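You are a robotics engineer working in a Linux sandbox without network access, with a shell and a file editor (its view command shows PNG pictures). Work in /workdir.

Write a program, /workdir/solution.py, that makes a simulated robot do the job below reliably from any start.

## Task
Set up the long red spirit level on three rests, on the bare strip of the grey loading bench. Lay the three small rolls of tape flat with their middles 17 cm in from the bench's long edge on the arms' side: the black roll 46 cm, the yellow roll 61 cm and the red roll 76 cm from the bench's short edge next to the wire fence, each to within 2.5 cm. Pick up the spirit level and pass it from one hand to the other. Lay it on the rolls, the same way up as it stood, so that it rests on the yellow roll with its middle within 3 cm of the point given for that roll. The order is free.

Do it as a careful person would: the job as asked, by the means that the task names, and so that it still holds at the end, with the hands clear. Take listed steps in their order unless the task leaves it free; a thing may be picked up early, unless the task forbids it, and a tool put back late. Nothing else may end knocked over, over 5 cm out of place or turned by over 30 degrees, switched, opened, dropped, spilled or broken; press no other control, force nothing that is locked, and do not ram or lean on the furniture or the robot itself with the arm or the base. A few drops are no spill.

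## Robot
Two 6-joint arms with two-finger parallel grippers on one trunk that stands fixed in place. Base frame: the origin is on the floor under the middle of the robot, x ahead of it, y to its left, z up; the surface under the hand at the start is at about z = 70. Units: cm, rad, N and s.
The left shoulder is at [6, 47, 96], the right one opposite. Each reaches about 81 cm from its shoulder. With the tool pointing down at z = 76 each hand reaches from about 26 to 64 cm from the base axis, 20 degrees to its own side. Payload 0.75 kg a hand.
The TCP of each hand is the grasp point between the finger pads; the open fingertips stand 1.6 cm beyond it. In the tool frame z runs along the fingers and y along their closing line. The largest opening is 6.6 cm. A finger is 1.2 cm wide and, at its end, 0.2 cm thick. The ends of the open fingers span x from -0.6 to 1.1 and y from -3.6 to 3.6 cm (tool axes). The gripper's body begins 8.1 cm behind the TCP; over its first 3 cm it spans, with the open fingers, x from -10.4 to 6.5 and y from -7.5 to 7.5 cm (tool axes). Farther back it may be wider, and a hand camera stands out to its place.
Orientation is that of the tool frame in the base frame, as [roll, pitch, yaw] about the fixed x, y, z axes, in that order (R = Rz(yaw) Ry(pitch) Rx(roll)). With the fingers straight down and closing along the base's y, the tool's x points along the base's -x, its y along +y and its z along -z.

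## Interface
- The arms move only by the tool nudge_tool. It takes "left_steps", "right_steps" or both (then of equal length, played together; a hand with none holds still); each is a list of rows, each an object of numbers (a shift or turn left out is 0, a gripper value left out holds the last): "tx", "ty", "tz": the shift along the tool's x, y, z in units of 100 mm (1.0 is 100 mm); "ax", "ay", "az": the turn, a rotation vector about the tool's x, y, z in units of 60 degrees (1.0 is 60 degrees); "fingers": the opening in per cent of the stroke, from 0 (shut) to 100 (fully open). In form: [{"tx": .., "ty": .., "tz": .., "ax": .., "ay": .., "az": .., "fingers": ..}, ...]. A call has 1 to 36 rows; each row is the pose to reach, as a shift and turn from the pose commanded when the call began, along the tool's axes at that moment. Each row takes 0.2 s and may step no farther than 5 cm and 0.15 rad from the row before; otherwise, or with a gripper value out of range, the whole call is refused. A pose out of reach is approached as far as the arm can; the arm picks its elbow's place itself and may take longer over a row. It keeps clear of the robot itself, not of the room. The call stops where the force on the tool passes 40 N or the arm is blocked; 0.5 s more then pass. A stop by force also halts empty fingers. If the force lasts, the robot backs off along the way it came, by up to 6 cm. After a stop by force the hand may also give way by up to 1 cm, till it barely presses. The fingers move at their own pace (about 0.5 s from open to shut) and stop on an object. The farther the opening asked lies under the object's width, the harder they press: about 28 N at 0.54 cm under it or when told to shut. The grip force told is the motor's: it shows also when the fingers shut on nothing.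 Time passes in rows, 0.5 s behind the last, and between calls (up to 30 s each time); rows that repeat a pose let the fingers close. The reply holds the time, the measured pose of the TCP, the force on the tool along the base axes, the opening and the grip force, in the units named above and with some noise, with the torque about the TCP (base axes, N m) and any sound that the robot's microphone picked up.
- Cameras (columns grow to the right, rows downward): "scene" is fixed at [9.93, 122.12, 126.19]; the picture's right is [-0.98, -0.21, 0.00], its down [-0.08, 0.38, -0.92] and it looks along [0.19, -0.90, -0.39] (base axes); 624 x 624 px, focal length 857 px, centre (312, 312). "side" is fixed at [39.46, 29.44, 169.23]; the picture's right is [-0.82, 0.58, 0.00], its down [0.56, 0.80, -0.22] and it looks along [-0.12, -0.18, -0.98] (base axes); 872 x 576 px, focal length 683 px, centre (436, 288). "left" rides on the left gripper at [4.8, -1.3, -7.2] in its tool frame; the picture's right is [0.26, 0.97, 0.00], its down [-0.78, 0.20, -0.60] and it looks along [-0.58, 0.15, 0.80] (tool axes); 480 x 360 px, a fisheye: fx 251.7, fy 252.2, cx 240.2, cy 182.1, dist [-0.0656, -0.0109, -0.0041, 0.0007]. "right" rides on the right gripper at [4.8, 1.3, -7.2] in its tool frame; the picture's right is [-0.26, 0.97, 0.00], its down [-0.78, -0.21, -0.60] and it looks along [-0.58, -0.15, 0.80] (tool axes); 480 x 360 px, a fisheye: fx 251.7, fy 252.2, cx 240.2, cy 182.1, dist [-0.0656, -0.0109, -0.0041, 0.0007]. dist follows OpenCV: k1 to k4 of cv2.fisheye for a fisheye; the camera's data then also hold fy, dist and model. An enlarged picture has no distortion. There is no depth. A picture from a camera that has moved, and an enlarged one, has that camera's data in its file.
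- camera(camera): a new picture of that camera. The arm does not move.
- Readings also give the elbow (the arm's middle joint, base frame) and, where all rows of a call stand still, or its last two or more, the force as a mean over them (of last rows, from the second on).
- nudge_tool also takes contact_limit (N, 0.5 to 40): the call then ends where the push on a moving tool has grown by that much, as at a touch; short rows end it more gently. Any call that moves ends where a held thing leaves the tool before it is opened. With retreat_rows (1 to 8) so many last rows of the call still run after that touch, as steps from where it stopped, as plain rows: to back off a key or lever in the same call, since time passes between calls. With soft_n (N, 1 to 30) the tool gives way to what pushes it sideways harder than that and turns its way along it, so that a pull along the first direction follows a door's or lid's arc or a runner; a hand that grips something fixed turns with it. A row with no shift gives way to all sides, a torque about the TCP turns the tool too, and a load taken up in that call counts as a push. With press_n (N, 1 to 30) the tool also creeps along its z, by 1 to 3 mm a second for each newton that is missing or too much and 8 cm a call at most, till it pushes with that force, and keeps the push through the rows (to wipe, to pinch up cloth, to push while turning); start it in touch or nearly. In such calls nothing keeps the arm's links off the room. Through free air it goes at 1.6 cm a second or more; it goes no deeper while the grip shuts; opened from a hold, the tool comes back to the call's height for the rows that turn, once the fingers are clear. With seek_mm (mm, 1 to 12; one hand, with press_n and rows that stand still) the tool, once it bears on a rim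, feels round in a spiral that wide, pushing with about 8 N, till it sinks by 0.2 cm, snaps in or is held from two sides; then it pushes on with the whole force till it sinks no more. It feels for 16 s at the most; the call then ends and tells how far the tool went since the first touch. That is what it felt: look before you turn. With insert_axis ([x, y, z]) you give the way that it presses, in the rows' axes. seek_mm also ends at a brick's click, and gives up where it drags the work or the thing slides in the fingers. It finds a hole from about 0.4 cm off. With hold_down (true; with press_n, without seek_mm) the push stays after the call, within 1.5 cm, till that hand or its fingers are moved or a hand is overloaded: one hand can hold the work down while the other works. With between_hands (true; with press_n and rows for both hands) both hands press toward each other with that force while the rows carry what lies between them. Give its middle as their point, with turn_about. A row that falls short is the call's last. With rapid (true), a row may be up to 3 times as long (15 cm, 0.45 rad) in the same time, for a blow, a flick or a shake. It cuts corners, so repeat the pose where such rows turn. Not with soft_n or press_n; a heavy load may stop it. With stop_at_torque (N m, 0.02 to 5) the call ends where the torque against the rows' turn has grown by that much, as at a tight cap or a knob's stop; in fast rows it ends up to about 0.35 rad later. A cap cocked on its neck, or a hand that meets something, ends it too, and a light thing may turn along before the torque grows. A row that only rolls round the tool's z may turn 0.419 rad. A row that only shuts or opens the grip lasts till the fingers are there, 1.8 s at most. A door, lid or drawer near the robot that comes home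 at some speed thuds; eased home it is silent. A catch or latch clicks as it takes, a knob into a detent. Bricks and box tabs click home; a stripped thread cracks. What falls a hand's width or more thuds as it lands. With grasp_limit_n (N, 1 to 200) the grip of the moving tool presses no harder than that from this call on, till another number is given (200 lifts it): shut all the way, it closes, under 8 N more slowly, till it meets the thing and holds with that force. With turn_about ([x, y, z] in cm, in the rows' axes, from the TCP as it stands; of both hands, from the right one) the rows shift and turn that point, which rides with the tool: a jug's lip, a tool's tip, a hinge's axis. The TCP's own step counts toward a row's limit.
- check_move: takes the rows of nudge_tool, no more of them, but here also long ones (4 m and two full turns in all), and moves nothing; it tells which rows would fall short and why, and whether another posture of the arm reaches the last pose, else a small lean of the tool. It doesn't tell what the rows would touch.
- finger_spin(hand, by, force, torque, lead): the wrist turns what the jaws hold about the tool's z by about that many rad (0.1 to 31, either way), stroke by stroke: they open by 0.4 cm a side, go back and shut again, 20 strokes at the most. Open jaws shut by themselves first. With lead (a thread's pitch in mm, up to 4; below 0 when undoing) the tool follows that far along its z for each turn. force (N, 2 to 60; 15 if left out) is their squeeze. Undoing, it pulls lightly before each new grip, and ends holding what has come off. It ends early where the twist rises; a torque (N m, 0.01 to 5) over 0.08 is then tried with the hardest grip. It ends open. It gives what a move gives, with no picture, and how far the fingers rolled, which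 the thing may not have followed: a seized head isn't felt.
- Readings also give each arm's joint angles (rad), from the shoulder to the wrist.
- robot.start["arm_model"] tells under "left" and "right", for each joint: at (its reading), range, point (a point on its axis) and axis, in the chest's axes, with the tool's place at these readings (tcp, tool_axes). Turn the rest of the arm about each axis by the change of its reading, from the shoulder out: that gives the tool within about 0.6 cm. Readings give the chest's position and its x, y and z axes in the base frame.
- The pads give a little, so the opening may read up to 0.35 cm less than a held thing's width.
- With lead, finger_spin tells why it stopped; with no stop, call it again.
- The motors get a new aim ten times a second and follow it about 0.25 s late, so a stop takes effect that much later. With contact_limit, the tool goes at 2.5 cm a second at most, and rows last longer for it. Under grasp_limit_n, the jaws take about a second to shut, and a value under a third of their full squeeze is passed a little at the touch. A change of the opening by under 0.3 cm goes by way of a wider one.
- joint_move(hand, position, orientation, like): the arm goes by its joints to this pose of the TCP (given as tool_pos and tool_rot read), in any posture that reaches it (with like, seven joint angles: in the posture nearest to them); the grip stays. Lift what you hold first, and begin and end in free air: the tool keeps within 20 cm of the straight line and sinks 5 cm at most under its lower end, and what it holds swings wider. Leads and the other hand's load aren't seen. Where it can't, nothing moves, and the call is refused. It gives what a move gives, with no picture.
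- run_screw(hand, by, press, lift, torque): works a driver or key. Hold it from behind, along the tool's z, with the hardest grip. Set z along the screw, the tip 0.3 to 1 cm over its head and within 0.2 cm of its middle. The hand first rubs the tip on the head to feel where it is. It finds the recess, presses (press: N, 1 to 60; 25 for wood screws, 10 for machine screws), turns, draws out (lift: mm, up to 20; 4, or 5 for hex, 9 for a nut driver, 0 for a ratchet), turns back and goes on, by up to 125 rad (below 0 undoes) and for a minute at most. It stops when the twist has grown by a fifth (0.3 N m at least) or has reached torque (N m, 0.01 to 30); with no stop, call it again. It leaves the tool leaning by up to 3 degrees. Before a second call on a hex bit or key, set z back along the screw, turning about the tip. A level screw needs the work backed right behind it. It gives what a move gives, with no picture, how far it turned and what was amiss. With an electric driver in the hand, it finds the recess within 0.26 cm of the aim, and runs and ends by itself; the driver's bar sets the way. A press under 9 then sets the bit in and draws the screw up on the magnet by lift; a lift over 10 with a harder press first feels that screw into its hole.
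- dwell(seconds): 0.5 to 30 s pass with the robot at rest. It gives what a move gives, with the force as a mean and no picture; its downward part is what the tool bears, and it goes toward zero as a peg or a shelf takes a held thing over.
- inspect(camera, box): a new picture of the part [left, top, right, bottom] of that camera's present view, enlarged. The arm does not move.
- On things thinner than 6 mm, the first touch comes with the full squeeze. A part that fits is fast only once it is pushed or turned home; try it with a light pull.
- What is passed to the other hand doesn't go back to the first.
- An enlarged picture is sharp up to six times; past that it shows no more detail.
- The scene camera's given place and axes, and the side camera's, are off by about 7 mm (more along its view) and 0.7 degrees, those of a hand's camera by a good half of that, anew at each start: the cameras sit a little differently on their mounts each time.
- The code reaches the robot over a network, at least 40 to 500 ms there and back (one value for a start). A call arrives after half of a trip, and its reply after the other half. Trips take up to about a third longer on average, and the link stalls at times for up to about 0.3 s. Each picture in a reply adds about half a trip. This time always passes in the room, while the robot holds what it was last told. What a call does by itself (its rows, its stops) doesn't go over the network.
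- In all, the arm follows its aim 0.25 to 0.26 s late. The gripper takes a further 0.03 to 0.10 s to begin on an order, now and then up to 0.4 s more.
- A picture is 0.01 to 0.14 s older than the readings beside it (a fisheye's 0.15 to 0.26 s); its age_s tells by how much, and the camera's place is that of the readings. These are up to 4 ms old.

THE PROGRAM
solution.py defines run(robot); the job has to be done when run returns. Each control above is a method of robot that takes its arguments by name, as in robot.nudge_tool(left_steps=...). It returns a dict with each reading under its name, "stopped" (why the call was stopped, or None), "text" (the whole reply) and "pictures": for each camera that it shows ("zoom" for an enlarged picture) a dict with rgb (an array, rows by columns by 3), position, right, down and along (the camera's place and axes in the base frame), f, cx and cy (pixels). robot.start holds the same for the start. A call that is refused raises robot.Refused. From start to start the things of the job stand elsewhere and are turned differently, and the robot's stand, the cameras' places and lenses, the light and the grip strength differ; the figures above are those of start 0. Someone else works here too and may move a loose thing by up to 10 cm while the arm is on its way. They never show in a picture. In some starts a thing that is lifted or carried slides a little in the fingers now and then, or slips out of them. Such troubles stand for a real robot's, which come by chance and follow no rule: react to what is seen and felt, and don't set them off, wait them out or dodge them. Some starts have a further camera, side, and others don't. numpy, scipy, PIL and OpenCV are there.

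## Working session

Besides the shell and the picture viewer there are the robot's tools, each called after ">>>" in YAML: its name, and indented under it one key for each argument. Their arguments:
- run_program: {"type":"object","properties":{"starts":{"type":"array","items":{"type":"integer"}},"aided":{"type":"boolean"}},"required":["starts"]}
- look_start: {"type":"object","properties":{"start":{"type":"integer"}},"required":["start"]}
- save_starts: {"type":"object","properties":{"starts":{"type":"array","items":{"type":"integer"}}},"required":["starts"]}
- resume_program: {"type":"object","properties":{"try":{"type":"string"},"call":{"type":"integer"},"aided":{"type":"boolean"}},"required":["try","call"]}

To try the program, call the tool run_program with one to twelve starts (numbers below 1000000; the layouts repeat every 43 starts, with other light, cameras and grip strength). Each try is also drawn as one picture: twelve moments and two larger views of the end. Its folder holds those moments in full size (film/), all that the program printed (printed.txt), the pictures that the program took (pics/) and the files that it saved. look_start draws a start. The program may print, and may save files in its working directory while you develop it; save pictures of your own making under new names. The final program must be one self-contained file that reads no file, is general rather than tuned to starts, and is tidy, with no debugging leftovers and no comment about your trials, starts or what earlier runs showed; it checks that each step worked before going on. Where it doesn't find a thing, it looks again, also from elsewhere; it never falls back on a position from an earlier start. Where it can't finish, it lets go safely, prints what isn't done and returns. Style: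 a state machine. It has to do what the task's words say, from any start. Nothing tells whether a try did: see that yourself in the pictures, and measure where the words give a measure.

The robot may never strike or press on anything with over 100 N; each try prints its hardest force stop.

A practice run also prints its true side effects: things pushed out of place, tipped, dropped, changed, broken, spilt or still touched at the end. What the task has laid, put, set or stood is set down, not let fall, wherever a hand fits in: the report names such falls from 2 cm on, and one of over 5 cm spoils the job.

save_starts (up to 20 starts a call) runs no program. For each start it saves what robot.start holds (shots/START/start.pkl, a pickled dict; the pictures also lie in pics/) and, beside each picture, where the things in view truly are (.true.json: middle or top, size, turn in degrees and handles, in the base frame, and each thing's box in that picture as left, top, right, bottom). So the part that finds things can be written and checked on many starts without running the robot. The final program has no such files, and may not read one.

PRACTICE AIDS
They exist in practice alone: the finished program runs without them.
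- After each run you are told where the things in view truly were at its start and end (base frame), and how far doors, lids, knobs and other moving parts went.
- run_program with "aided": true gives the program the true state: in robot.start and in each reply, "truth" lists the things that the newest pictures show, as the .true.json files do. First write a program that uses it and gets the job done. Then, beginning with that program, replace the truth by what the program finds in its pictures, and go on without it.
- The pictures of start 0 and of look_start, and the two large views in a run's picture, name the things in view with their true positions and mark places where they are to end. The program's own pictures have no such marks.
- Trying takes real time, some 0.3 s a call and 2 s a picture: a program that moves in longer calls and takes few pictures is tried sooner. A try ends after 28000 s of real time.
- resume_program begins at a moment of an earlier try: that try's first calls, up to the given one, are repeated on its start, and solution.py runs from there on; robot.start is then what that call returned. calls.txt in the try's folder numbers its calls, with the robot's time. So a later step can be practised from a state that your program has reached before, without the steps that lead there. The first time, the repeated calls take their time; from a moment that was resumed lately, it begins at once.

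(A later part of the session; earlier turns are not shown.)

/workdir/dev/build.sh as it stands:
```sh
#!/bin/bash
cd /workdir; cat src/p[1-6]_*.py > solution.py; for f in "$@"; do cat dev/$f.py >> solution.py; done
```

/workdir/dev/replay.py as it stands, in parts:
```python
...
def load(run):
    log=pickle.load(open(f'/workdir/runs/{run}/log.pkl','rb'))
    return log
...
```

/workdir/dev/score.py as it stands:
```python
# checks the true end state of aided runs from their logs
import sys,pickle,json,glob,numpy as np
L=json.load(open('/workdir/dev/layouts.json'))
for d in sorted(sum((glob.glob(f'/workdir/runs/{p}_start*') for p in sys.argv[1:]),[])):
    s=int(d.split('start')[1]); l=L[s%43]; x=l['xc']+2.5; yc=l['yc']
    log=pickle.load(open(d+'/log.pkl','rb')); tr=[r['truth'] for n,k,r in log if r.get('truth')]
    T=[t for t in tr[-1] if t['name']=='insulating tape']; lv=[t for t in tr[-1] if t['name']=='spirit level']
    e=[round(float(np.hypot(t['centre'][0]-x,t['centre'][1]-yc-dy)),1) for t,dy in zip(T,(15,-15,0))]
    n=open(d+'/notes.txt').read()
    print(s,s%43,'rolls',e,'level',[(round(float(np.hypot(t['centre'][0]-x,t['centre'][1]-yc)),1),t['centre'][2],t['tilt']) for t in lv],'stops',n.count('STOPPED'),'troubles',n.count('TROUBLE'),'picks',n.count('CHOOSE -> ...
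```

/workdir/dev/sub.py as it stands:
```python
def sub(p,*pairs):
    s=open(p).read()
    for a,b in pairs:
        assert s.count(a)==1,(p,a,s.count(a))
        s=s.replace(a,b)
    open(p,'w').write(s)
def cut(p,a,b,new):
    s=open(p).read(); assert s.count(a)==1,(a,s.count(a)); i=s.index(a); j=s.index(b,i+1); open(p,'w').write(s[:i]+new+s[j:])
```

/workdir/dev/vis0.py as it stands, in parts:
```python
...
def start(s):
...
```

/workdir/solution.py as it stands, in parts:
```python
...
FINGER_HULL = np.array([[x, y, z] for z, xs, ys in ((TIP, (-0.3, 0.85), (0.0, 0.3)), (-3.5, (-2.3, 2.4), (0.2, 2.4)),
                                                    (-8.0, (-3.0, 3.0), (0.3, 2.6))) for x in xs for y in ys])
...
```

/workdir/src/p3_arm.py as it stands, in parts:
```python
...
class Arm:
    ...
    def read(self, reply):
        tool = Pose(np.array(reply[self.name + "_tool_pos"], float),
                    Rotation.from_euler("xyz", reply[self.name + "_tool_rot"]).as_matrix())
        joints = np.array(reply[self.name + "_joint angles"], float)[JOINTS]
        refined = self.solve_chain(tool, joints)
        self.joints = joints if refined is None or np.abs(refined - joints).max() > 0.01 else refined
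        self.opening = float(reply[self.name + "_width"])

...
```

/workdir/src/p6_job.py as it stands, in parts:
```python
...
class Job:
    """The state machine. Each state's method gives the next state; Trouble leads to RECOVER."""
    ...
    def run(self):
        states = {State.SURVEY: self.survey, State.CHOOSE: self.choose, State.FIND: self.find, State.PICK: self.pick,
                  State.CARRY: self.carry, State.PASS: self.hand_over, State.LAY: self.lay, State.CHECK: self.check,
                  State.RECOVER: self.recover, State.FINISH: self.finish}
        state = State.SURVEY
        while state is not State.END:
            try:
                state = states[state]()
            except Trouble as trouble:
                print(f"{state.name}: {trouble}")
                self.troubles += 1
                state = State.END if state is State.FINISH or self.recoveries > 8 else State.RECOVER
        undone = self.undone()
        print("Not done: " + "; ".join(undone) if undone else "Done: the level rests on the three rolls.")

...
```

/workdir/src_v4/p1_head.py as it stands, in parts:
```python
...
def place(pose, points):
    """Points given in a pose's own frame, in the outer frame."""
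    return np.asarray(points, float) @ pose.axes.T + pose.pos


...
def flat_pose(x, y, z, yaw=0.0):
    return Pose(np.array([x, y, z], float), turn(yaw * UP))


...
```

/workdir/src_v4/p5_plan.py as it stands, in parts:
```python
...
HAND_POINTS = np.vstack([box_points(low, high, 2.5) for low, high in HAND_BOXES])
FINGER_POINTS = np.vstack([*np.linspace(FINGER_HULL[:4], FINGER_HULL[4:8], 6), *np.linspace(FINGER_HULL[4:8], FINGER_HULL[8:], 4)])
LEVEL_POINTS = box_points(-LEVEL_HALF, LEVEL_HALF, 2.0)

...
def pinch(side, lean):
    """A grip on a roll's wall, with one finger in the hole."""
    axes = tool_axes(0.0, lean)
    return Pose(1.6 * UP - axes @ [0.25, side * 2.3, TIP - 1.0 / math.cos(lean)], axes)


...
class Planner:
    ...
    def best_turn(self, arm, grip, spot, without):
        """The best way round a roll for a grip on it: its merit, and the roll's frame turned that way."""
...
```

```bash
cd /workdir && python dev/score.py 021; grep -E 'CHOOSE ->|TROUBLE' runs/021_start341/notes.txt | cut -c1-150; grep -B4 -A2 TROUBLE runs/021_start343/notes.txt | cut -c1-220;  grep -E 'CHOOSE ->|TROUBLE' runs/020_start319/notes.txt | cut -c1-150
```

```text
328 27 rolls [0.2, 0.4, 0.4] level [(0.6, 74.5, 0)] stops 0 troubles 0 picks 4 finds 2
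336 35 rolls [0.3, 0.4, 0.6] level [(0.3, 74.5, 0)] stops 0 troubles 0 picks 4 finds 2
341 40 rolls [0.4, 0.6, 0.6] level [(0.2, 74.5, 0)] stops 0 troubles 0 picks 7 finds 2
343 42 rolls [0.6, 0.3, 0.4] level [(0.4, 74.5, 0)] stops 0 troubles 1 picks 5 finds 2
344 0 rolls [0.5, 0.6, 0.4] level [(0.6, 74.5, 0)] stops 0 troubles 0 picks 4 finds 2
345 1 rolls [0.4, 0.5, 0.2] level [(0.6, 74.5, 0)] stops 0 troubles 0 picks 4 finds 2
349 5 rolls [0.6, 0.6, 0.6] level [(0.2, 74.5, 0)] stops 0 troubles 0 picks 4 finds 2
353 9 rolls [0.4, 0.6, 0.2] level [(0.6, 74.5, 0)] stops 0 troubles 0 picks 4 finds 3
[30] t38 CHOOSE -> PICK red left lean0.10 h-34>-45 from[37.  25.8 70. ] to[42.3 10.3 70. ] merit6.0 
[48] t89 CHOOSE -> PICK yellow right lean0.10 h43>38 from[ 35.3 -19.3  70. ] to[42.5 -4.7 70. ] merit6.0 
[65] t124 CHOOSE -> PICK black right lean0.25 h35>37 from[ 50.9 -37.7  70. ] to[ 42.6 -19.7  70. ] merit5.7 
[85] t161 CHOOSE -> PICK level right lean0.48 h-90>-89 from[ 26.8 -19.   72.6] to[42.5  0.4 77.1] merit6.0 
[123] t234 CHOOSE -> PICK level left lean0.48 h90>91 from[42.8 -4.8 74.5] to[31.5  6.3 72.6] merit5.9 
[147] t272 CHOOSE -> PICK yellow left lean0.35 h-36>-43 from[46.2  2.5 70. ] to[42.6 -4.7 70. ] merit5.9 
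[163] t304 CHOOSE -> PICK level left lean0.48 h90>91 from[32.   6.  72.6] to[42.6 -4.7 74.5] merit6.0 
[187] t345 CHOOSE -> CHECK  
[187] t345 CHOOSE -> FIND  
[190] t353 CHOOSE -> FIND  
[197] t368 CHOOSE -> FINISH  
[64] t143 CHOOSE -> PICK yellow right lean0.35 h54>60 from[50.2 -6.2 70. ] to[47.6 -0.4 70. ] merit5.9 
[68]    look right b[ 47.7 -15.2  70. ] y[50.2 -6.1 70. ]  [] | T[47.3,14.5,70.9] T[47.2,-14.8,70.9] T[49.7,-5.8,70.9] L[33.1,3.5,72.6] y90.0 t0
[69]    settle [0.03 0.13 0.13] lead [0.13 0.31 0.15] F [-6.4, -6.0, 5.2] spare7.1
[70]    settle [ 0.01  0.02 -0.01] lead [0.19 0.37 0.29] F [-15.0, -14.8, 7.5] spare6.1
[71] pick TROUBLE the right hand doesn't hold the thing: its fingers are 0.0 cm apart
[77]    look right b[ 47.7 -15.2  70. ] y[55.2  0.6 70. ]  [] | T[47.3,14.5,70.9] T[47.2,-14.8,70.9] T[54.6,0.9,70.9] L[33.1,3.5,72.6] y90.0 t0
[77] t174 RECOVER -> CHOOSE  T[47.3,14.5,70.9] T[47.2,-14.8,70.9] T[54.6,0.9,70.9] L[33.1,3.5,72.6] y90.0 t0
[30] t38 CHOOSE -> PICK red left lean0.10 h-20>-38 from[42.4 33.6 70. ] to[47.  14.9 70. ] merit6.0 
[47] t85 CHOOSE -> PICK black right lean0.10 h36>38 from[ 45.4 -18.8  70. ] to[ 46.9 -15.1  70. ] merit6.0 
[64] t117 CHOOSE -> PICK yellow left lean0.35 h-48>-38 from[45.2  4.1 70. ] to[47.  -0.1 70. ] merit6.0 
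[81] t149 CHOOSE -> PICK level left lean0.48 h90>90 from[33.5  6.9 72.5] to[47.  -0.2 77.1] merit6.0 
[117] t217 CHOOSE -> PICK level right lean0.57 h-90>-90 from[47.3  0.  74.5] to[34.  11.9 72.6] merit5.9 
[140] t254 CHOOSE -> PICK yellow left lean0.35 h-74>-37 from[40.   4.4 70. ] to[47.  -0.1 70. ] merit6.0 
[158] t291 CHOOSE -> PICK level right lean0.48 h-90>-90 from[34.1 12.  72.7] to[47.1 -0.1 74.5] merit5.9 
[182] t333 CHOOSE -> CHECK  
[182] t333 CHOOSE -> FIND  
[185] t341 CHOOSE -> FIND  
[191] t352 CHOOSE -> FIND  
[195] t362 CHOOSE -> FINISH  
```

```bash
cd /workdir && cat > dev/moved.py <<'E'
# when a thing that no hand held moved by more than 1.5 cm
import sys,pickle,glob,numpy as np
for d in sorted(sum((glob.glob(f'/workdir/runs/{p}_start*') for p in sys.argv[1:]),[])):
    log=pickle.load(open(d+'/log.pkl','rb')); last=None; hands=None
    for i,(n,k,r) in enumerate(log):
        prev=hands
        if 'left_tool_pos' in r: hands=[(np.array(r[a+'_tool_pos']),r[a+'_width']) for a in('left','right')]
        T=[t for t in r.get('truth') or [] if t['name'] in('insulating tape','spirit level')]
        if len(T)!=4: continue
        P=np.array([t['centre'] for t in T])
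        if last is not None:
            for j in range(4):
                held=any(w<3.3 and np.linalg.norm(p-P[j])<8 for p,w in hands) or any(w<3.3 and w>0.5 and np.linalg.norm(p-last[j])<8 for p,w in prev)
                if np.linalg.norm(P[j]-last[j])>1.5 and not held: print(d.split('/')[-1],i,n,'t',r.get('t'),('red','black','yellow','level')[j],last[j],'->',P[j],'hands',[(p.round().tolist(),w) for p,w in prev],'->',[(p.round().tolist(),w) for p,w in hands])
        last=P
E
python dev/moved.py 014 015 019 020 021 | cut -c1-260
```

```text
015_start220 64 nudge_tool t 103.5 yellow [44.3 -3.8 70.9] -> [47.3  4.4 70.9] hands [([29.0, 41.0, 92.0], 6.58), ([50.0, -14.0, 80.0], 6.53)] -> [([29.0, 41.0, 92.0], 6.58), ([46.0, -8.0, 80.0], 6.53)]
019_start321 69 nudge_tool t 129.6 yellow [41.7 -0.8 70.9] -> [50.4 -5.5 70.9] hands [([29.0, 42.0, 92.0], 6.6), ([43.0, -4.0, 80.0], 6.59)] -> [([29.0, 42.0, 92.0], 6.6), ([44.0, -3.0, 75.0], 3.57)]
020_start319 101 nudge_tool t 189.9 yellow [47.3 -0.1 70.9] -> [40.1  4.5 70.9] hands [([48.0, 4.0, 78.0], 2.17), ([47.0, -4.0, 80.0], 5.18)] -> [([48.0, 4.0, 78.0], 2.17), ([47.0, -3.0, 78.0], 5.18)]
020_start330 51 nudge_tool t 89.0 yellow [ 44.  -10.   70.9] -> [ 36.9 -12.   70.9] hands [([30.0, 42.0, 92.0], 6.59), ([41.0, -10.0, 79.0], 6.62)] -> [([29.0, 42.0, 92.0], 6.59), ([42.0, -9.0, 74.0], 3.61)]
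020_start334 53 nudge_tool t 106.3 yellow [ 38.6 -10.6  70.9] -> [ 33.6 -19.3  70.9] hands [([29.0, 42.0, 92.0], 6.61), ([36.0, -11.0, 80.0], 6.61)] -> [([29.0, 42.0, 92.0], 6.61), ([37.0, -11.0, 74.0], 3.59)]
021_start341 112 nudge_tool t 213.1 yellow [42.2 -4.7 70.9] -> [45.8  2.1 70.9] hands [([42.0, 3.0, 78.0], 2.17), ([42.0, -4.0, 78.0], 5.18)] -> [([42.0, 3.0, 78.0], 2.17), ([42.0, -8.0, 85.0], 5.18)]
021_start343 69 nudge_tool t 159.0 yellow [49.7 -5.8 70.9] -> [54.6  0.9 70.9] hands [([29.0, 42.0, 92.0], 6.57), ([46.0, -7.0, 80.0], 6.61)] -> [([29.0, 42.0, 92.0], 6.57), ([47.0, -5.0, 74.0], 3.59)]
```

```bash
cd /workdir && cp -r src src_v5 && cat dev/e7.py dev/e8.py; dev/build.sh rec trace e7
```

```text
# ---- experiment: the level is let fall on its way to the pass, at a chosen inset
_move0=Body.move; _carry0=Job.carry; _st={}
def _carry(job):
    if 'job' not in _st or _st['job'] is not job: _st.clear(); _st.update(job=job,left=1)
    _st['armed']=job.move.thing==LEVEL and _st['left']>0 and not rests(job.move.goal)
    try: return _carry0(job)
    finally: _st['armed']=False
def _move(body,arm,way,speed,opening=None,press=False):
    if not(_st.get('armed') and speed==9.0): return _move0(body,arm,way,speed,opening,press)
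    job=_st['job']; _st['left']-=1
    rng=np.random.default_rng(int(abs(job.scene.bench.pos[0])*1e4)); want=rng.uniform(10.5,14.5)
    cmds=arm.thickened(arm.commands(way,speed))
    ins=np.array([within(job.scene.bench,compose(arm.tool_at(c),inverse(job.move.grip)).pos)[0] for c in cmds])
    k=max(int(np.argmax(ins>want))-1,0); cmds+=cmds[-1:]*max(1,k+5-len(cmds))
    note('DROP at inset',want,'row',k,len(cmds)); print('drop at inset %.1f'%want)
    for f in range(0,len(cmds),36): body.nudge({arm:cmds[f:f+36]},[3.2 if k<=i<k+3 else 0.0 for i in range(f,f+36)])
Body.move=_move; Job.carry=_carry


# ---- experiment: the level is pushed over just before its first grip
_shut0=Job.shut; _st={}
def _shut(job,arm,grip):
    if job.move.thing==LEVEL and _st.get('job') is not job:
        _st['job']=job; inset=within(job.scene.bench,job.move.start.pos)[0]
        sign=1.0 if inset<6.5 else -1.0; print('pushed over',sign,'at %.1f'%inset); note('DROP push',sign)
        up=shifted(arm.tool,(LEVEL_HALF[2]-0.7-place(grip,[0.3,0,TIP])[2])*UP); job.body.move(arm,[up],5.0,FULL_OPENING)
        job.body.move(arm,[shifted(up,[sign*5.2,0,0])],12.0)
        job.giver=arm; job.scene.level_rests=list(itertools.product((BENCH_TOP,BENCH_TOP+ROLL_HEIGHT),(False,True)))
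        raise Trouble('pushed over')
    _shut0(job,arm,grip)
Job.shut=_shut
```

>>> run_program:
  starts: [360,366,372,378]
  aided: true

```text
start 360: the program ran to its end; ended at 309 s after 148 calls; force stops 0; side effects: none; picture: runs/022_start360/film.png
truly, at the start (base frame, cm): insulating tape middle [37.6, 13.8, 70.9], turned 180.0 degrees; loading bench bare strip top [39.5, 0.0, 70.0], turned 90.0 degrees; insulating tape middle [37.7, -35.2, 70.9], turned -36.0 degrees; insulating tape middle [42.2, -13.0, 70.9], turned 93.0 degrees; spirit level middle [29.4, 3.8, 72.6], turned 90.0 degrees; battery cell middle [68.3, -18.6, 84.7], turned 90.0 degrees; battery cell middle [68.3, -31.2, 84.7], turned 90.0 degrees; battery cell middle [68.3, -6.2, 84.7], turned 90.0 degrees; battery cell middle [68.2, 6.3, 84.7], turned 90.0 degrees; battery cell middle [68.2, 18.7, 84.7], turned 90.0 degrees; battery cell middle [68.3, -43.6, 84.7], turned 90.0 degrees; battery cell middle [68.3, 31.2, 84.7], turned 90.0 degrees; microfibre cloth middle [39.8, 46.8, 70.3], its own corners [[30.5, 56.6, 70.3], [29.9, 38.0, 70.3], [48.5, 37.3, 70.3], [49.1, 55.9, 70.3]], 100% lying open
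truly, at the end (base frame, cm): insulating tape middle [42.3, 14.8, 70.9], turned -174.0 degrees; loading bench bare strip top [39.5, 0.0, 70.0], turned 90.0 degrees; insulating tape middle [42.3, -14.6, 70.9], turned -11.0 degrees; insulating tape middle [42.2, 0.5, 70.9], turned 115.0 degrees; spirit level middle [42.4, 0.3, 74.5], turned 90.0 degrees; microfibre cloth middle [39.8, 46.8, 70.3], its own corners [[30.5, 56.6, 70.3], [29.9, 38.0, 70.3], [48.5, 37.3, 70.3], [49.1, 55.9, 70.3]], 100% lying open; battery cell middle [68.3, 43.6, 84.7], turned 90.0 degrees; battery cell middle [68.3, -43.6, 84.7], turned 90.0 degrees; battery cell middle [68.3, 31.2, 84.7], turned 90.0 degrees; battery cell middle [68.3, -31.2, 84.7], turned 90.0 degrees
drop at inset 11.9
CARRY: the left hand doesn't hold the thing: its fingers are 0.0 cm apart
Done: the level rests on the three rolls.

start 366: the program ran to its end; ended at 275 s after 156 calls; force stops 0; side effects: none; picture: runs/022_start366/film.png
truly, at the start (base frame, cm): insulating tape middle [35.5, 28.9, 70.9], turned -133.0 degrees; loading bench bare strip top [44.5, 5.0, 70.0], turned 90.0 degrees; insulating tape middle [51.8, -16.8, 70.9], turned 107.0 degrees; insulating tape middle [40.0, 3.2, 70.9], turned -9.0 degrees; spirit level middle [33.8, -5.8, 72.6], turned 90.0 degrees; battery cell middle [73.3, -13.6, 84.7], turned 90.0 degrees; battery cell middle [73.2, 23.7, 84.7], turned 90.0 degrees; battery cell middle [73.2, 11.3, 84.7], turned 90.0 degrees; battery cell middle [73.3, -1.2, 84.7], turned 90.0 degrees; battery cell middle [73.3, -26.2, 84.7], turned 90.0 degrees; battery cell middle [73.3, 36.2, 84.7], turned 90.0 degrees; microfibre cloth middle [44.8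, 51.8, 70.3], its own corners [[35.5, 61.6, 70.3], [34.9, 43.0, 70.3], [53.5, 42.3, 70.3], [54.1, 60.9, 70.3]], 100% lying open; battery cell middle [73.3, -38.6, 84.7], turned 90.0 degrees
truly, at the end (base frame, cm): insulating tape middle [47.4, 19.6, 70.9], turned -130.0 degrees; loading bench bare strip top [44.5, 5.0, 70.0], turned 90.0 degrees; insulating tape middle [47.7, -9.5, 70.9], turned 120.0 degrees; insulating tape middle [47.0, 4.5, 70.9], turned 21.0 degrees; spirit level middle [47.6, 4.9, 74.5], turned 89.0 degrees; microfibre cloth middle [44.8, 51.8, 70.3], its own corners [[35.5, 61.6, 70.3], [34.9, 43.0, 70.3], [53.5, 42.3, 70.3], [54.1, 60.9, 70.3]], 100% lying open; battery cell middle [73.3, -38.6, 84.7], turned 90.0 degrees; battery cell middle [73.3, 36.2, 84.7], turned 90.0 degrees; battery cell middle [73.3, 48.6, 84.7], turned 90.0 degrees
drop at inset 10.7
CARRY: the right hand doesn't hold the thing: its fingers are 0.0 cm apart
Done: the level rests on the three rolls.

start 372: the program ran to its end; ended at 266 s after 149 calls; force stops 0; side effects: none; picture: runs/022_start372/film.png
truly, at the start (base frame, cm): insulating tape middle [50.9, 16.8, 70.9], turned -161.0 degrees; loading bench bare strip top [49.5, -5.0, 70.0], turned 90.0 degrees; insulating tape middle [44.4, -37.7, 70.9], turned -25.0 degrees; insulating tape middle [46.0, -25.8, 70.9], turned -143.0 degrees; spirit level middle [37.1, -2.3, 72.6], turned 90.0 degrees; battery cell middle [78.3, -23.6, 84.7], turned 90.0 degrees
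truly, at the end (base frame, cm): insulating tape middle [52.2, 9.6, 70.9], turned -152.0 degrees; loading bench bare strip top [49.5, -5.0, 70.0], turned 90.0 degrees; insulating tape middle [52.2, -19.6, 70.9], turned -3.0 degrees; insulating tape middle [52.5, -4.4, 70.9], turned -157.0 degrees; spirit level middle [52.5, -4.6, 74.5], turned 90.0 degrees; microfibre cloth middle [49.8, 41.8, 70.3], its own corners [[40.5, 51.6, 70.3], [39.9, 33.0, 70.3], [58.5, 32.3, 70.3], [59.1, 50.9, 70.3]], 100% lying open
drop at inset 12.9
CARRY: the left hand doesn't hold the thing: its fingers are 0.0 cm apart
Done: the level rests on the three rolls.

start 378: the program ran to its end; ended at 261 s after 147 calls; force stops 0; side effects: none; picture: runs/022_start378/film.png
truly, at the start (base frame, cm): insulating tape middle [38.8, 30.7, 70.9], turned 54.0 degrees; loading bench bare strip top [39.5, 0.0, 70.0], turned 90.0 degrees; insulating tape middle [38.9, -25.9, 70.9], turned 148.0 degrees; insulating tape middle [34.2, -9.4, 70.9], turned -69.0 degrees; spirit level middle [25.9, -7.9, 72.6], turned 90.0 degrees; battery cell middle [68.3, -18.6, 84.7], turned 90.0 degrees; battery cell middle [68.3, -6.2, 84.7], turned 90.0 degrees; battery cell middle [68.3, -31.2, 84.7], turned 90.0 degrees; battery cell middle [68.2, 6.3, 84.7], turned 90.0 degrees; battery cell middle [68.2, 18.7, 84.7], turned 90.0 degrees; battery cell middle [68.3, -43.6, 84.7], turned 90.0 degrees; battery cell middle [68.3, 31.2, 84.7], turned 90.0 degrees
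truly, at the end (base frame, cm): insulating tape middle [42.3, 14.8, 70.9], turned 43.0 degrees; loading bench bare strip top [39.5, 0.0, 70.0], turned 90.0 degrees; insulating tape middle [42.3, -14.6, 70.9], turned 147.0 degrees; insulating tape middle [42.2, 0.6, 70.9], turned -80.0 degrees; spirit level middle [42.4, 0.3, 74.5], turned 90.0 degrees; microfibre cloth middle [39.8, 46.8, 70.3], its own corners [[30.5, 56.6, 70.3], [29.9, 38.0, 70.3], [48.5, 37.3, 70.3], [49.1, 55.9, 70.3]], 100% lying open; battery cell middle [68.3, -43.6, 84.7], turned 90.0 degrees; battery cell middle [68.3, 43.6, 84.7], turned 90.0 degrees; battery cell middle [68.3, -31.2, 84.7], turned 90.0 degrees; battery cell middle [68.3, 31.2, 84.7], turned 90.0 degrees
drop at inset 13.8
CARRY: the left hand doesn't hold the thing: its fingers are 0.0 cm apart
Done: the level rests on the three rolls.
```

```bash
cd /workdir && for s in 360 366 372 378; do grep -E 'RECOVER ->' runs/022_start$s/notes.txt | cut -c1-170; done; dev/build.sh rec trace e8
```

```text
[103] t212 RECOVER -> CHOOSE  T[42.3,14.8,70.9] T[42.3,-14.6,70.9] T[42.2,0.5,70.9] L[34.3,2.6,72.6] y90.0 t0
[104] t182 RECOVER -> CHOOSE  T[47.4,19.6,70.9] T[47.7,-9.5,70.9] T[47.0,4.5,70.9] L[36.9,-4.4,72.6] y90.0 t0
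[102] t181 RECOVER -> CHOOSE  T[52.2,9.6,70.9] T[52.2,-19.6,70.9] T[52.5,-4.4,70.9] L[46.3,-2.3,72.6] y90.0 t0
[102] t182 RECOVER -> CHOOSE  T[42.3,14.8,70.9] T[42.3,-14.6,70.9] T[42.2,0.6,70.9] L[36.6,-2.4,72.6] y89.0 t0
```

>>> run_program:
  starts: [307,313,317]
  aided: true

```text
start 307: the program ran to its end; ended at 287 s after 143 calls; force stops 0; side effects: none; picture: runs/023_start307/film.png
truly, at the start (base frame, cm): insulating tape middle [50.7, 36.6, 70.9], turned -120.0 degrees; loading bench bare strip top [49.5, 5.0, 70.0], turned 90.0 degrees; insulating tape middle [47.6, -17.6, 70.9], turned -140.0 degrees; insulating tape middle [51.6, 8.0, 70.9], turned -25.0 degrees; spirit level middle [36.7, -8.1, 72.6], turned 90.0 degrees; microfibre cloth middle [49.7, 51.8, 70.3], its own corners [[40.5, 61.6, 70.3], [39.9, 43.0, 70.3], [58.5, 42.4, 70.3], [59.1, 60.9, 70.3]], 100% lying open; battery cell middle [78.2, 23.8, 84.7], turned 90.0 degrees; battery cell middle [78.3, -13.6, 84.7], turned 90.0 degrees; battery cell middle [78.3, -26.1, 84.7], turned 90.0 degrees; battery cell middle [78.3, 36.2, 84.7], turned 90.0 degrees; battery cell middle [78.2, 11.3, 84.7], turned 90.0 degrees; battery cell middle [78.3, -1.2, 84.7], turned 90.0 degrees
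truly, at the end (base frame, cm): insulating tape middle [52.4, 19.8, 70.9], turned -144.0 degrees; loading bench bare strip top [49.5, 5.0, 70.0], turned 90.0 degrees; insulating tape middle [52.2, -9.7, 70.9], turned -123.0 degrees; insulating tape middle [52.3, 4.8, 70.9], turned -17.0 degrees; spirit level middle [52.7, 4.6, 74.5], turned 90.0 degrees; microfibre cloth middle [49.7, 51.8, 70.3], its own corners [[40.5, 61.6, 70.3], [39.9, 43.0, 70.3], [58.5, 42.4, 70.3], [59.1, 60.9, 70.3]], 100% lying open
pushed over 1.0 at 1.7
PICK: pushed over
Done: the level rests on the three rolls.

start 313: the program ran to its end; ended at 258 s after 143 calls; force stops 0; side effects: none; picture: runs/023_start313/film.png
truly, at the start (base frame, cm): insulating tape middle [55.5, 23.0, 70.9], turned 12.0 degrees; loading bench bare strip top [49.5, -5.0, 70.0], turned 90.0 degrees; insulating tape middle [46.0, -38.3, 70.9], turned -130.0 degrees; insulating tape middle [47.9, -16.0, 70.9], turned 15.0 degrees; spirit level middle [40.1, -7.0, 72.6], turned 90.0 degrees; microfibre cloth middle [49.8, 41.8, 70.3], its own corners [[40.5, 51.6, 70.3], [39.9, 33.0, 70.3], [58.5, 32.3, 70.3], [59.1, 50.9, 70.3]], 100% lying open; battery cell middle [78.3, -36.2, 84.7], turned 90.0 degrees; battery cell middle [78.2, 13.7, 84.7], turned 90.0 degrees; battery cell middle [78.3, -23.6, 84.7], turned 90.0 degrees; battery cell middle [78.2, 1.3, 84.7], turned 90.0 degrees; battery cell middle [78.3, 26.2, 84.7], turned 90.0 degrees; battery cell middle [78.3, -48.6, 84.7], turned 90.0 degrees; battery cell middle [78.3, -11.2, 84.7], turned 90.0 degrees
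truly, at the end (base frame, cm): insulating tape middle [52.2, 9.9, 70.9], turned 13.0 degrees; loading bench bare strip top [49.5, -5.0, 70.0], turned 90.0 degrees; insulating tape middle [52.3, -19.8, 70.9], turned -109.0 degrees; insulating tape middle [52.5, -4.7, 70.9], turned -10.0 degrees; spirit level middle [52.3, -4.8, 74.5], turned 90.0 degrees; microfibre cloth middle [49.8, 41.8, 70.3], its own corners [[40.5, 51.6, 70.3], [39.9, 33.0, 70.3], [58.5, 32.3, 70.3], [59.1, 50.9, 70.3]], 100% lying open
pushed over 1.0 at 5.0
PICK: pushed over
Done: the level rests on the three rolls.

start 317: the program ran to its end; ended at 256 s after 142 calls; force stops 0; side effects: none; picture: runs/023_start317/film.png
truly, at the start (base frame, cm): insulating tape middle [37.6, 13.8, 70.9], turned 180.0 degrees; loading bench bare strip top [39.5, 0.0, 70.0], turned 90.0 degrees; insulating tape middle [37.7, -35.2, 70.9], turned -36.0 degrees; insulating tape middle [42.2, -13.0, 70.9], turned 93.0 degrees; spirit level middle [29.4, 3.8, 72.6], turned 90.0 degrees; battery cell middle [68.3, -31.1, 84.7], turned 90.0 degrees; battery cell middle [68.3, -18.6, 84.7], turned 90.0 degrees; battery cell middle [68.3, -43.5, 84.7], turned 90.0 degrees; battery cell middle [68.2, 6.3, 84.7], turned 90.0 degrees; battery cell middle [68.3, -6.2, 84.7], turned 90.0 degrees; battery cell middle [68.2, 18.8, 84.7], turned 90.0 degrees; battery cell middle [68.3, 31.2, 84.7], turned 90.0 degrees
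truly, at the end (base frame, cm): insulating tape middle [42.2, 14.7, 70.9], turned -172.0 degrees; loading bench bare strip top [39.5, 0.0, 70.0], turned 90.0 degrees; insulating tape middle [42.4, -14.7, 70.9], turned -12.0 degrees; insulating tape middle [42.5, 0.6, 70.9], turned 120.0 degrees; spirit level middle [42.6, 0.4, 74.5], turned 90.0 degrees; microfibre cloth middle [39.8, 46.8, 70.3], its own corners [[30.5, 56.6, 70.3], [29.9, 38.0, 70.3], [48.5, 37.4, 70.3], [49.1, 55.9, 70.3]], 100% lying open; battery cell middle [68.3, -43.5, 84.7], turned 90.0 degrees; battery cell middle [68.3, 43.6, 84.7], turned 90.0 degrees; battery cell middle [68.3, 31.2, 84.7], turned 90.0 degrees; battery cell middle [68.3, -31.1, 84.7], turned 90.0 degrees
pushed over 1.0 at 4.3
PICK: pushed over
Done: the level rests on the three rolls.
```

```bash
cd /workdir && dev/build.sh rec trace && cat > /tmp/reach.py <<'E'
import sys,json,pickle,glob
exec(''.join(open(f).read() for f in sorted(glob.glob('src/p[1-6]_*.py'))))
L=json.load(open('dev/layouts.json'))
print([(l['xc'],l['yc'],l['rolls'][1]) for l in L if l['xc']>49])
class R: pass
r=R(); r.start=pickle.load(open('shots/0/start.pkl','rb'))
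job=Job(r); sc=job.scene; sc.bench=flat_pose(35,-61,70)
for lean in (0.55,0.65,0.75,0.85):
    row=[]
    for y in (0,3,6,9,12,15,20):
        best=None
        for x in np.arange(52,64,0.5):
            if any(job.planner.best_turn(job.body.left,pinch(s,lean),np.array([x,y,70.]),())[1] for s in(-1,1)): best=float(x)
        row.append(best)
    g=pinch(1,lean); H=place(g,HAND_POINTS)[:,2].min()
    print(lean,row,'lowest hand point %.1f'%H)
E
python /tmp/reach.py
```

```text
[(49.5, 0.0, [48.2, -2.7]), (49.5, 0.0, [44.3, -3.8]), (49.5, 5.0, [51.6, 8.0]), (49.5, 0.0, [52.5, -11.5]), (49.5, 0.0, [50.6, -11.9]), (49.5, -5.0, [47.9, -16.0]), (49.5, 5.0, [45.3, -8.5]), (49.5, 5.0, [54.0, -5.6]), (49.5, 0.0, [53.7, -6.0]), (49.5, -5.0, [46.0, -25.8]), (49.5, -5.0, [52.9, -12.3]), (49.5, -5.0, [52.6, -12.1]), (49.5, 0.0, [50.0, -13.0]), (49.5, 0.0, [48.2, -2.7]), (49.5, 0.0, [44.3, -3.8]), (49.5, 5.0, [51.6, 8.0]), (49.5, 0.0, [52.5, -11.5]), (49.5, 0.0, [50.6, -11.9]), (49.5, -5.0, [47.9, -16.0])]
0.55 [54.5, 57.5, 60.0, 62.0, 63.5, 63.5, 63.5] lowest hand point 4.3
0.65 [56.0, 59.0, 61.0, 63.0, 63.5, 63.5, 63.5] lowest hand point 3.5
0.75 [56.5, 59.0, 61.5, 62.0, 63.0, 63.0, 63.5] lowest hand point 2.5
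0.85 [56.5, 59.5, 61.5, 62.0, 63.0, 63.0, 63.0] lowest hand point 1.6
```

```bash
cd /workdir && dev/build.sh && wc solution.py && python - <<'E'
import ast,re,collections
src=open('solution.py').read(); tree=ast.parse(src)
words=collections.Counter(re.findall(r'[A-Za-z_]\w*',src))
names=set()
for n in ast.walk(tree):
    if isinstance(n,(ast.FunctionDef,ast.ClassDef)): names.add(n.name)
    if isinstance(n,ast.Name) and isinstance(n.ctx,ast.Store): names.add(n.id)
    if isinstance(n,ast.Attribute) and isinstance(n.ctx,ast.Store): names.add(n.attr)
    if isinstance(n,ast.alias): names.add((n.asname or n.name))
print('used once:',[n for n in names if words[n]<2])
for f in ast.walk(tree):
    if isinstance(f,ast.FunctionDef):
        st={n.id for n in ast.walk(f) if isinstance(n,ast.Name) and isinstance(n.ctx,ast.Store)}|{a.arg for a in f.args.args}
        ld={n.id for n in ast.walk(f) if isinstance(n,ast.Name) and isinstance(n.ctx,ast.Load)}
        if st-ld-{'_','self'}: print(f.name,st-ld-{'_','self'})
print('longest line',max(map(len,src.split('\n'))),[i+1 for i,l in enumerate(src.split('\n')) if len(l)>130])
print(re.findall(r'.*(?:open\(|truth|pickle|trial|debug|start \d|TODO).*',src))
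print([l.strip() for l in src.split('\n') if 'print(' in l])
E
grep -n '^class \|^# ---' solution.py | head -30
```

```text
 1559  9479 80243 solution.py
used once: []
longest line 131 [959]
[]
['print(f"{state.name}: {trouble}")', 'print("Not done: " + "; ".join(undone) if undone else "Done: the level rests on the three rolls.")', 'print("No hand can make the next move.")']
47:# ---------------------------------------------------------------- geometry
141:# ---------------------------------------------------------------- pictures
159:class View:
472:# ---------------------------------------------------------------- arms
485:class Trouble(Exception):
489:class Overload(Trouble):
493:class Arm:
636:class Body:
705:# ---------------------------------------------------------------- what the pictures show
716:class Shot:
737:class Scene:
945:# ---------------------------------------------------------------- planning
1032:class Planner:
1225:# ---------------------------------------------------------------- the job
1241:class Job:
```

```bash
cd /workdir && sed -n 959p solution.py && python - <<'E'
exec(open('dev/sub.py').read())
sub('src/p5_plan.py',('FINGER_POINTS = np.vstack([*np.linspace(FINGER_HULL[:4], FINGER_HULL[4:8], 6), *np.linspace(FINGER_HULL[4:8], FINGER_HULL[8:], 4)])',
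'''FINGER_POINTS = np.vstack([*np.linspace(FINGER_HULL[:4], FINGER_HULL[4:8], 6),
                           *np.linspace(FINGER_HULL[4:8], FINGER_HULL[8:], 4)])'''))
sub('src/p6_job.py',('''            except Trouble as trouble:
''','''            except (Trouble, ValueError, cv2.error) as trouble:  # the last two: a picture that can't be worked out
'''))
E
dev/build.sh; python -c "import solution; print('ok')"; md5sum solution.py; tail -5 solution.py
```

```text
FINGER_POINTS = np.vstack([*np.linspace(FINGER_HULL[:4], FINGER_HULL[4:8], 6), *np.linspace(FINGER_HULL[4:8], FINGER_HULL[8:], 4)])
ok
82d3c240d7639040e357872006a2ad3a  solution.py
        self.body.fingers(arm, FULL_OPENING)


def run(robot):
    Job(robot).run()
```

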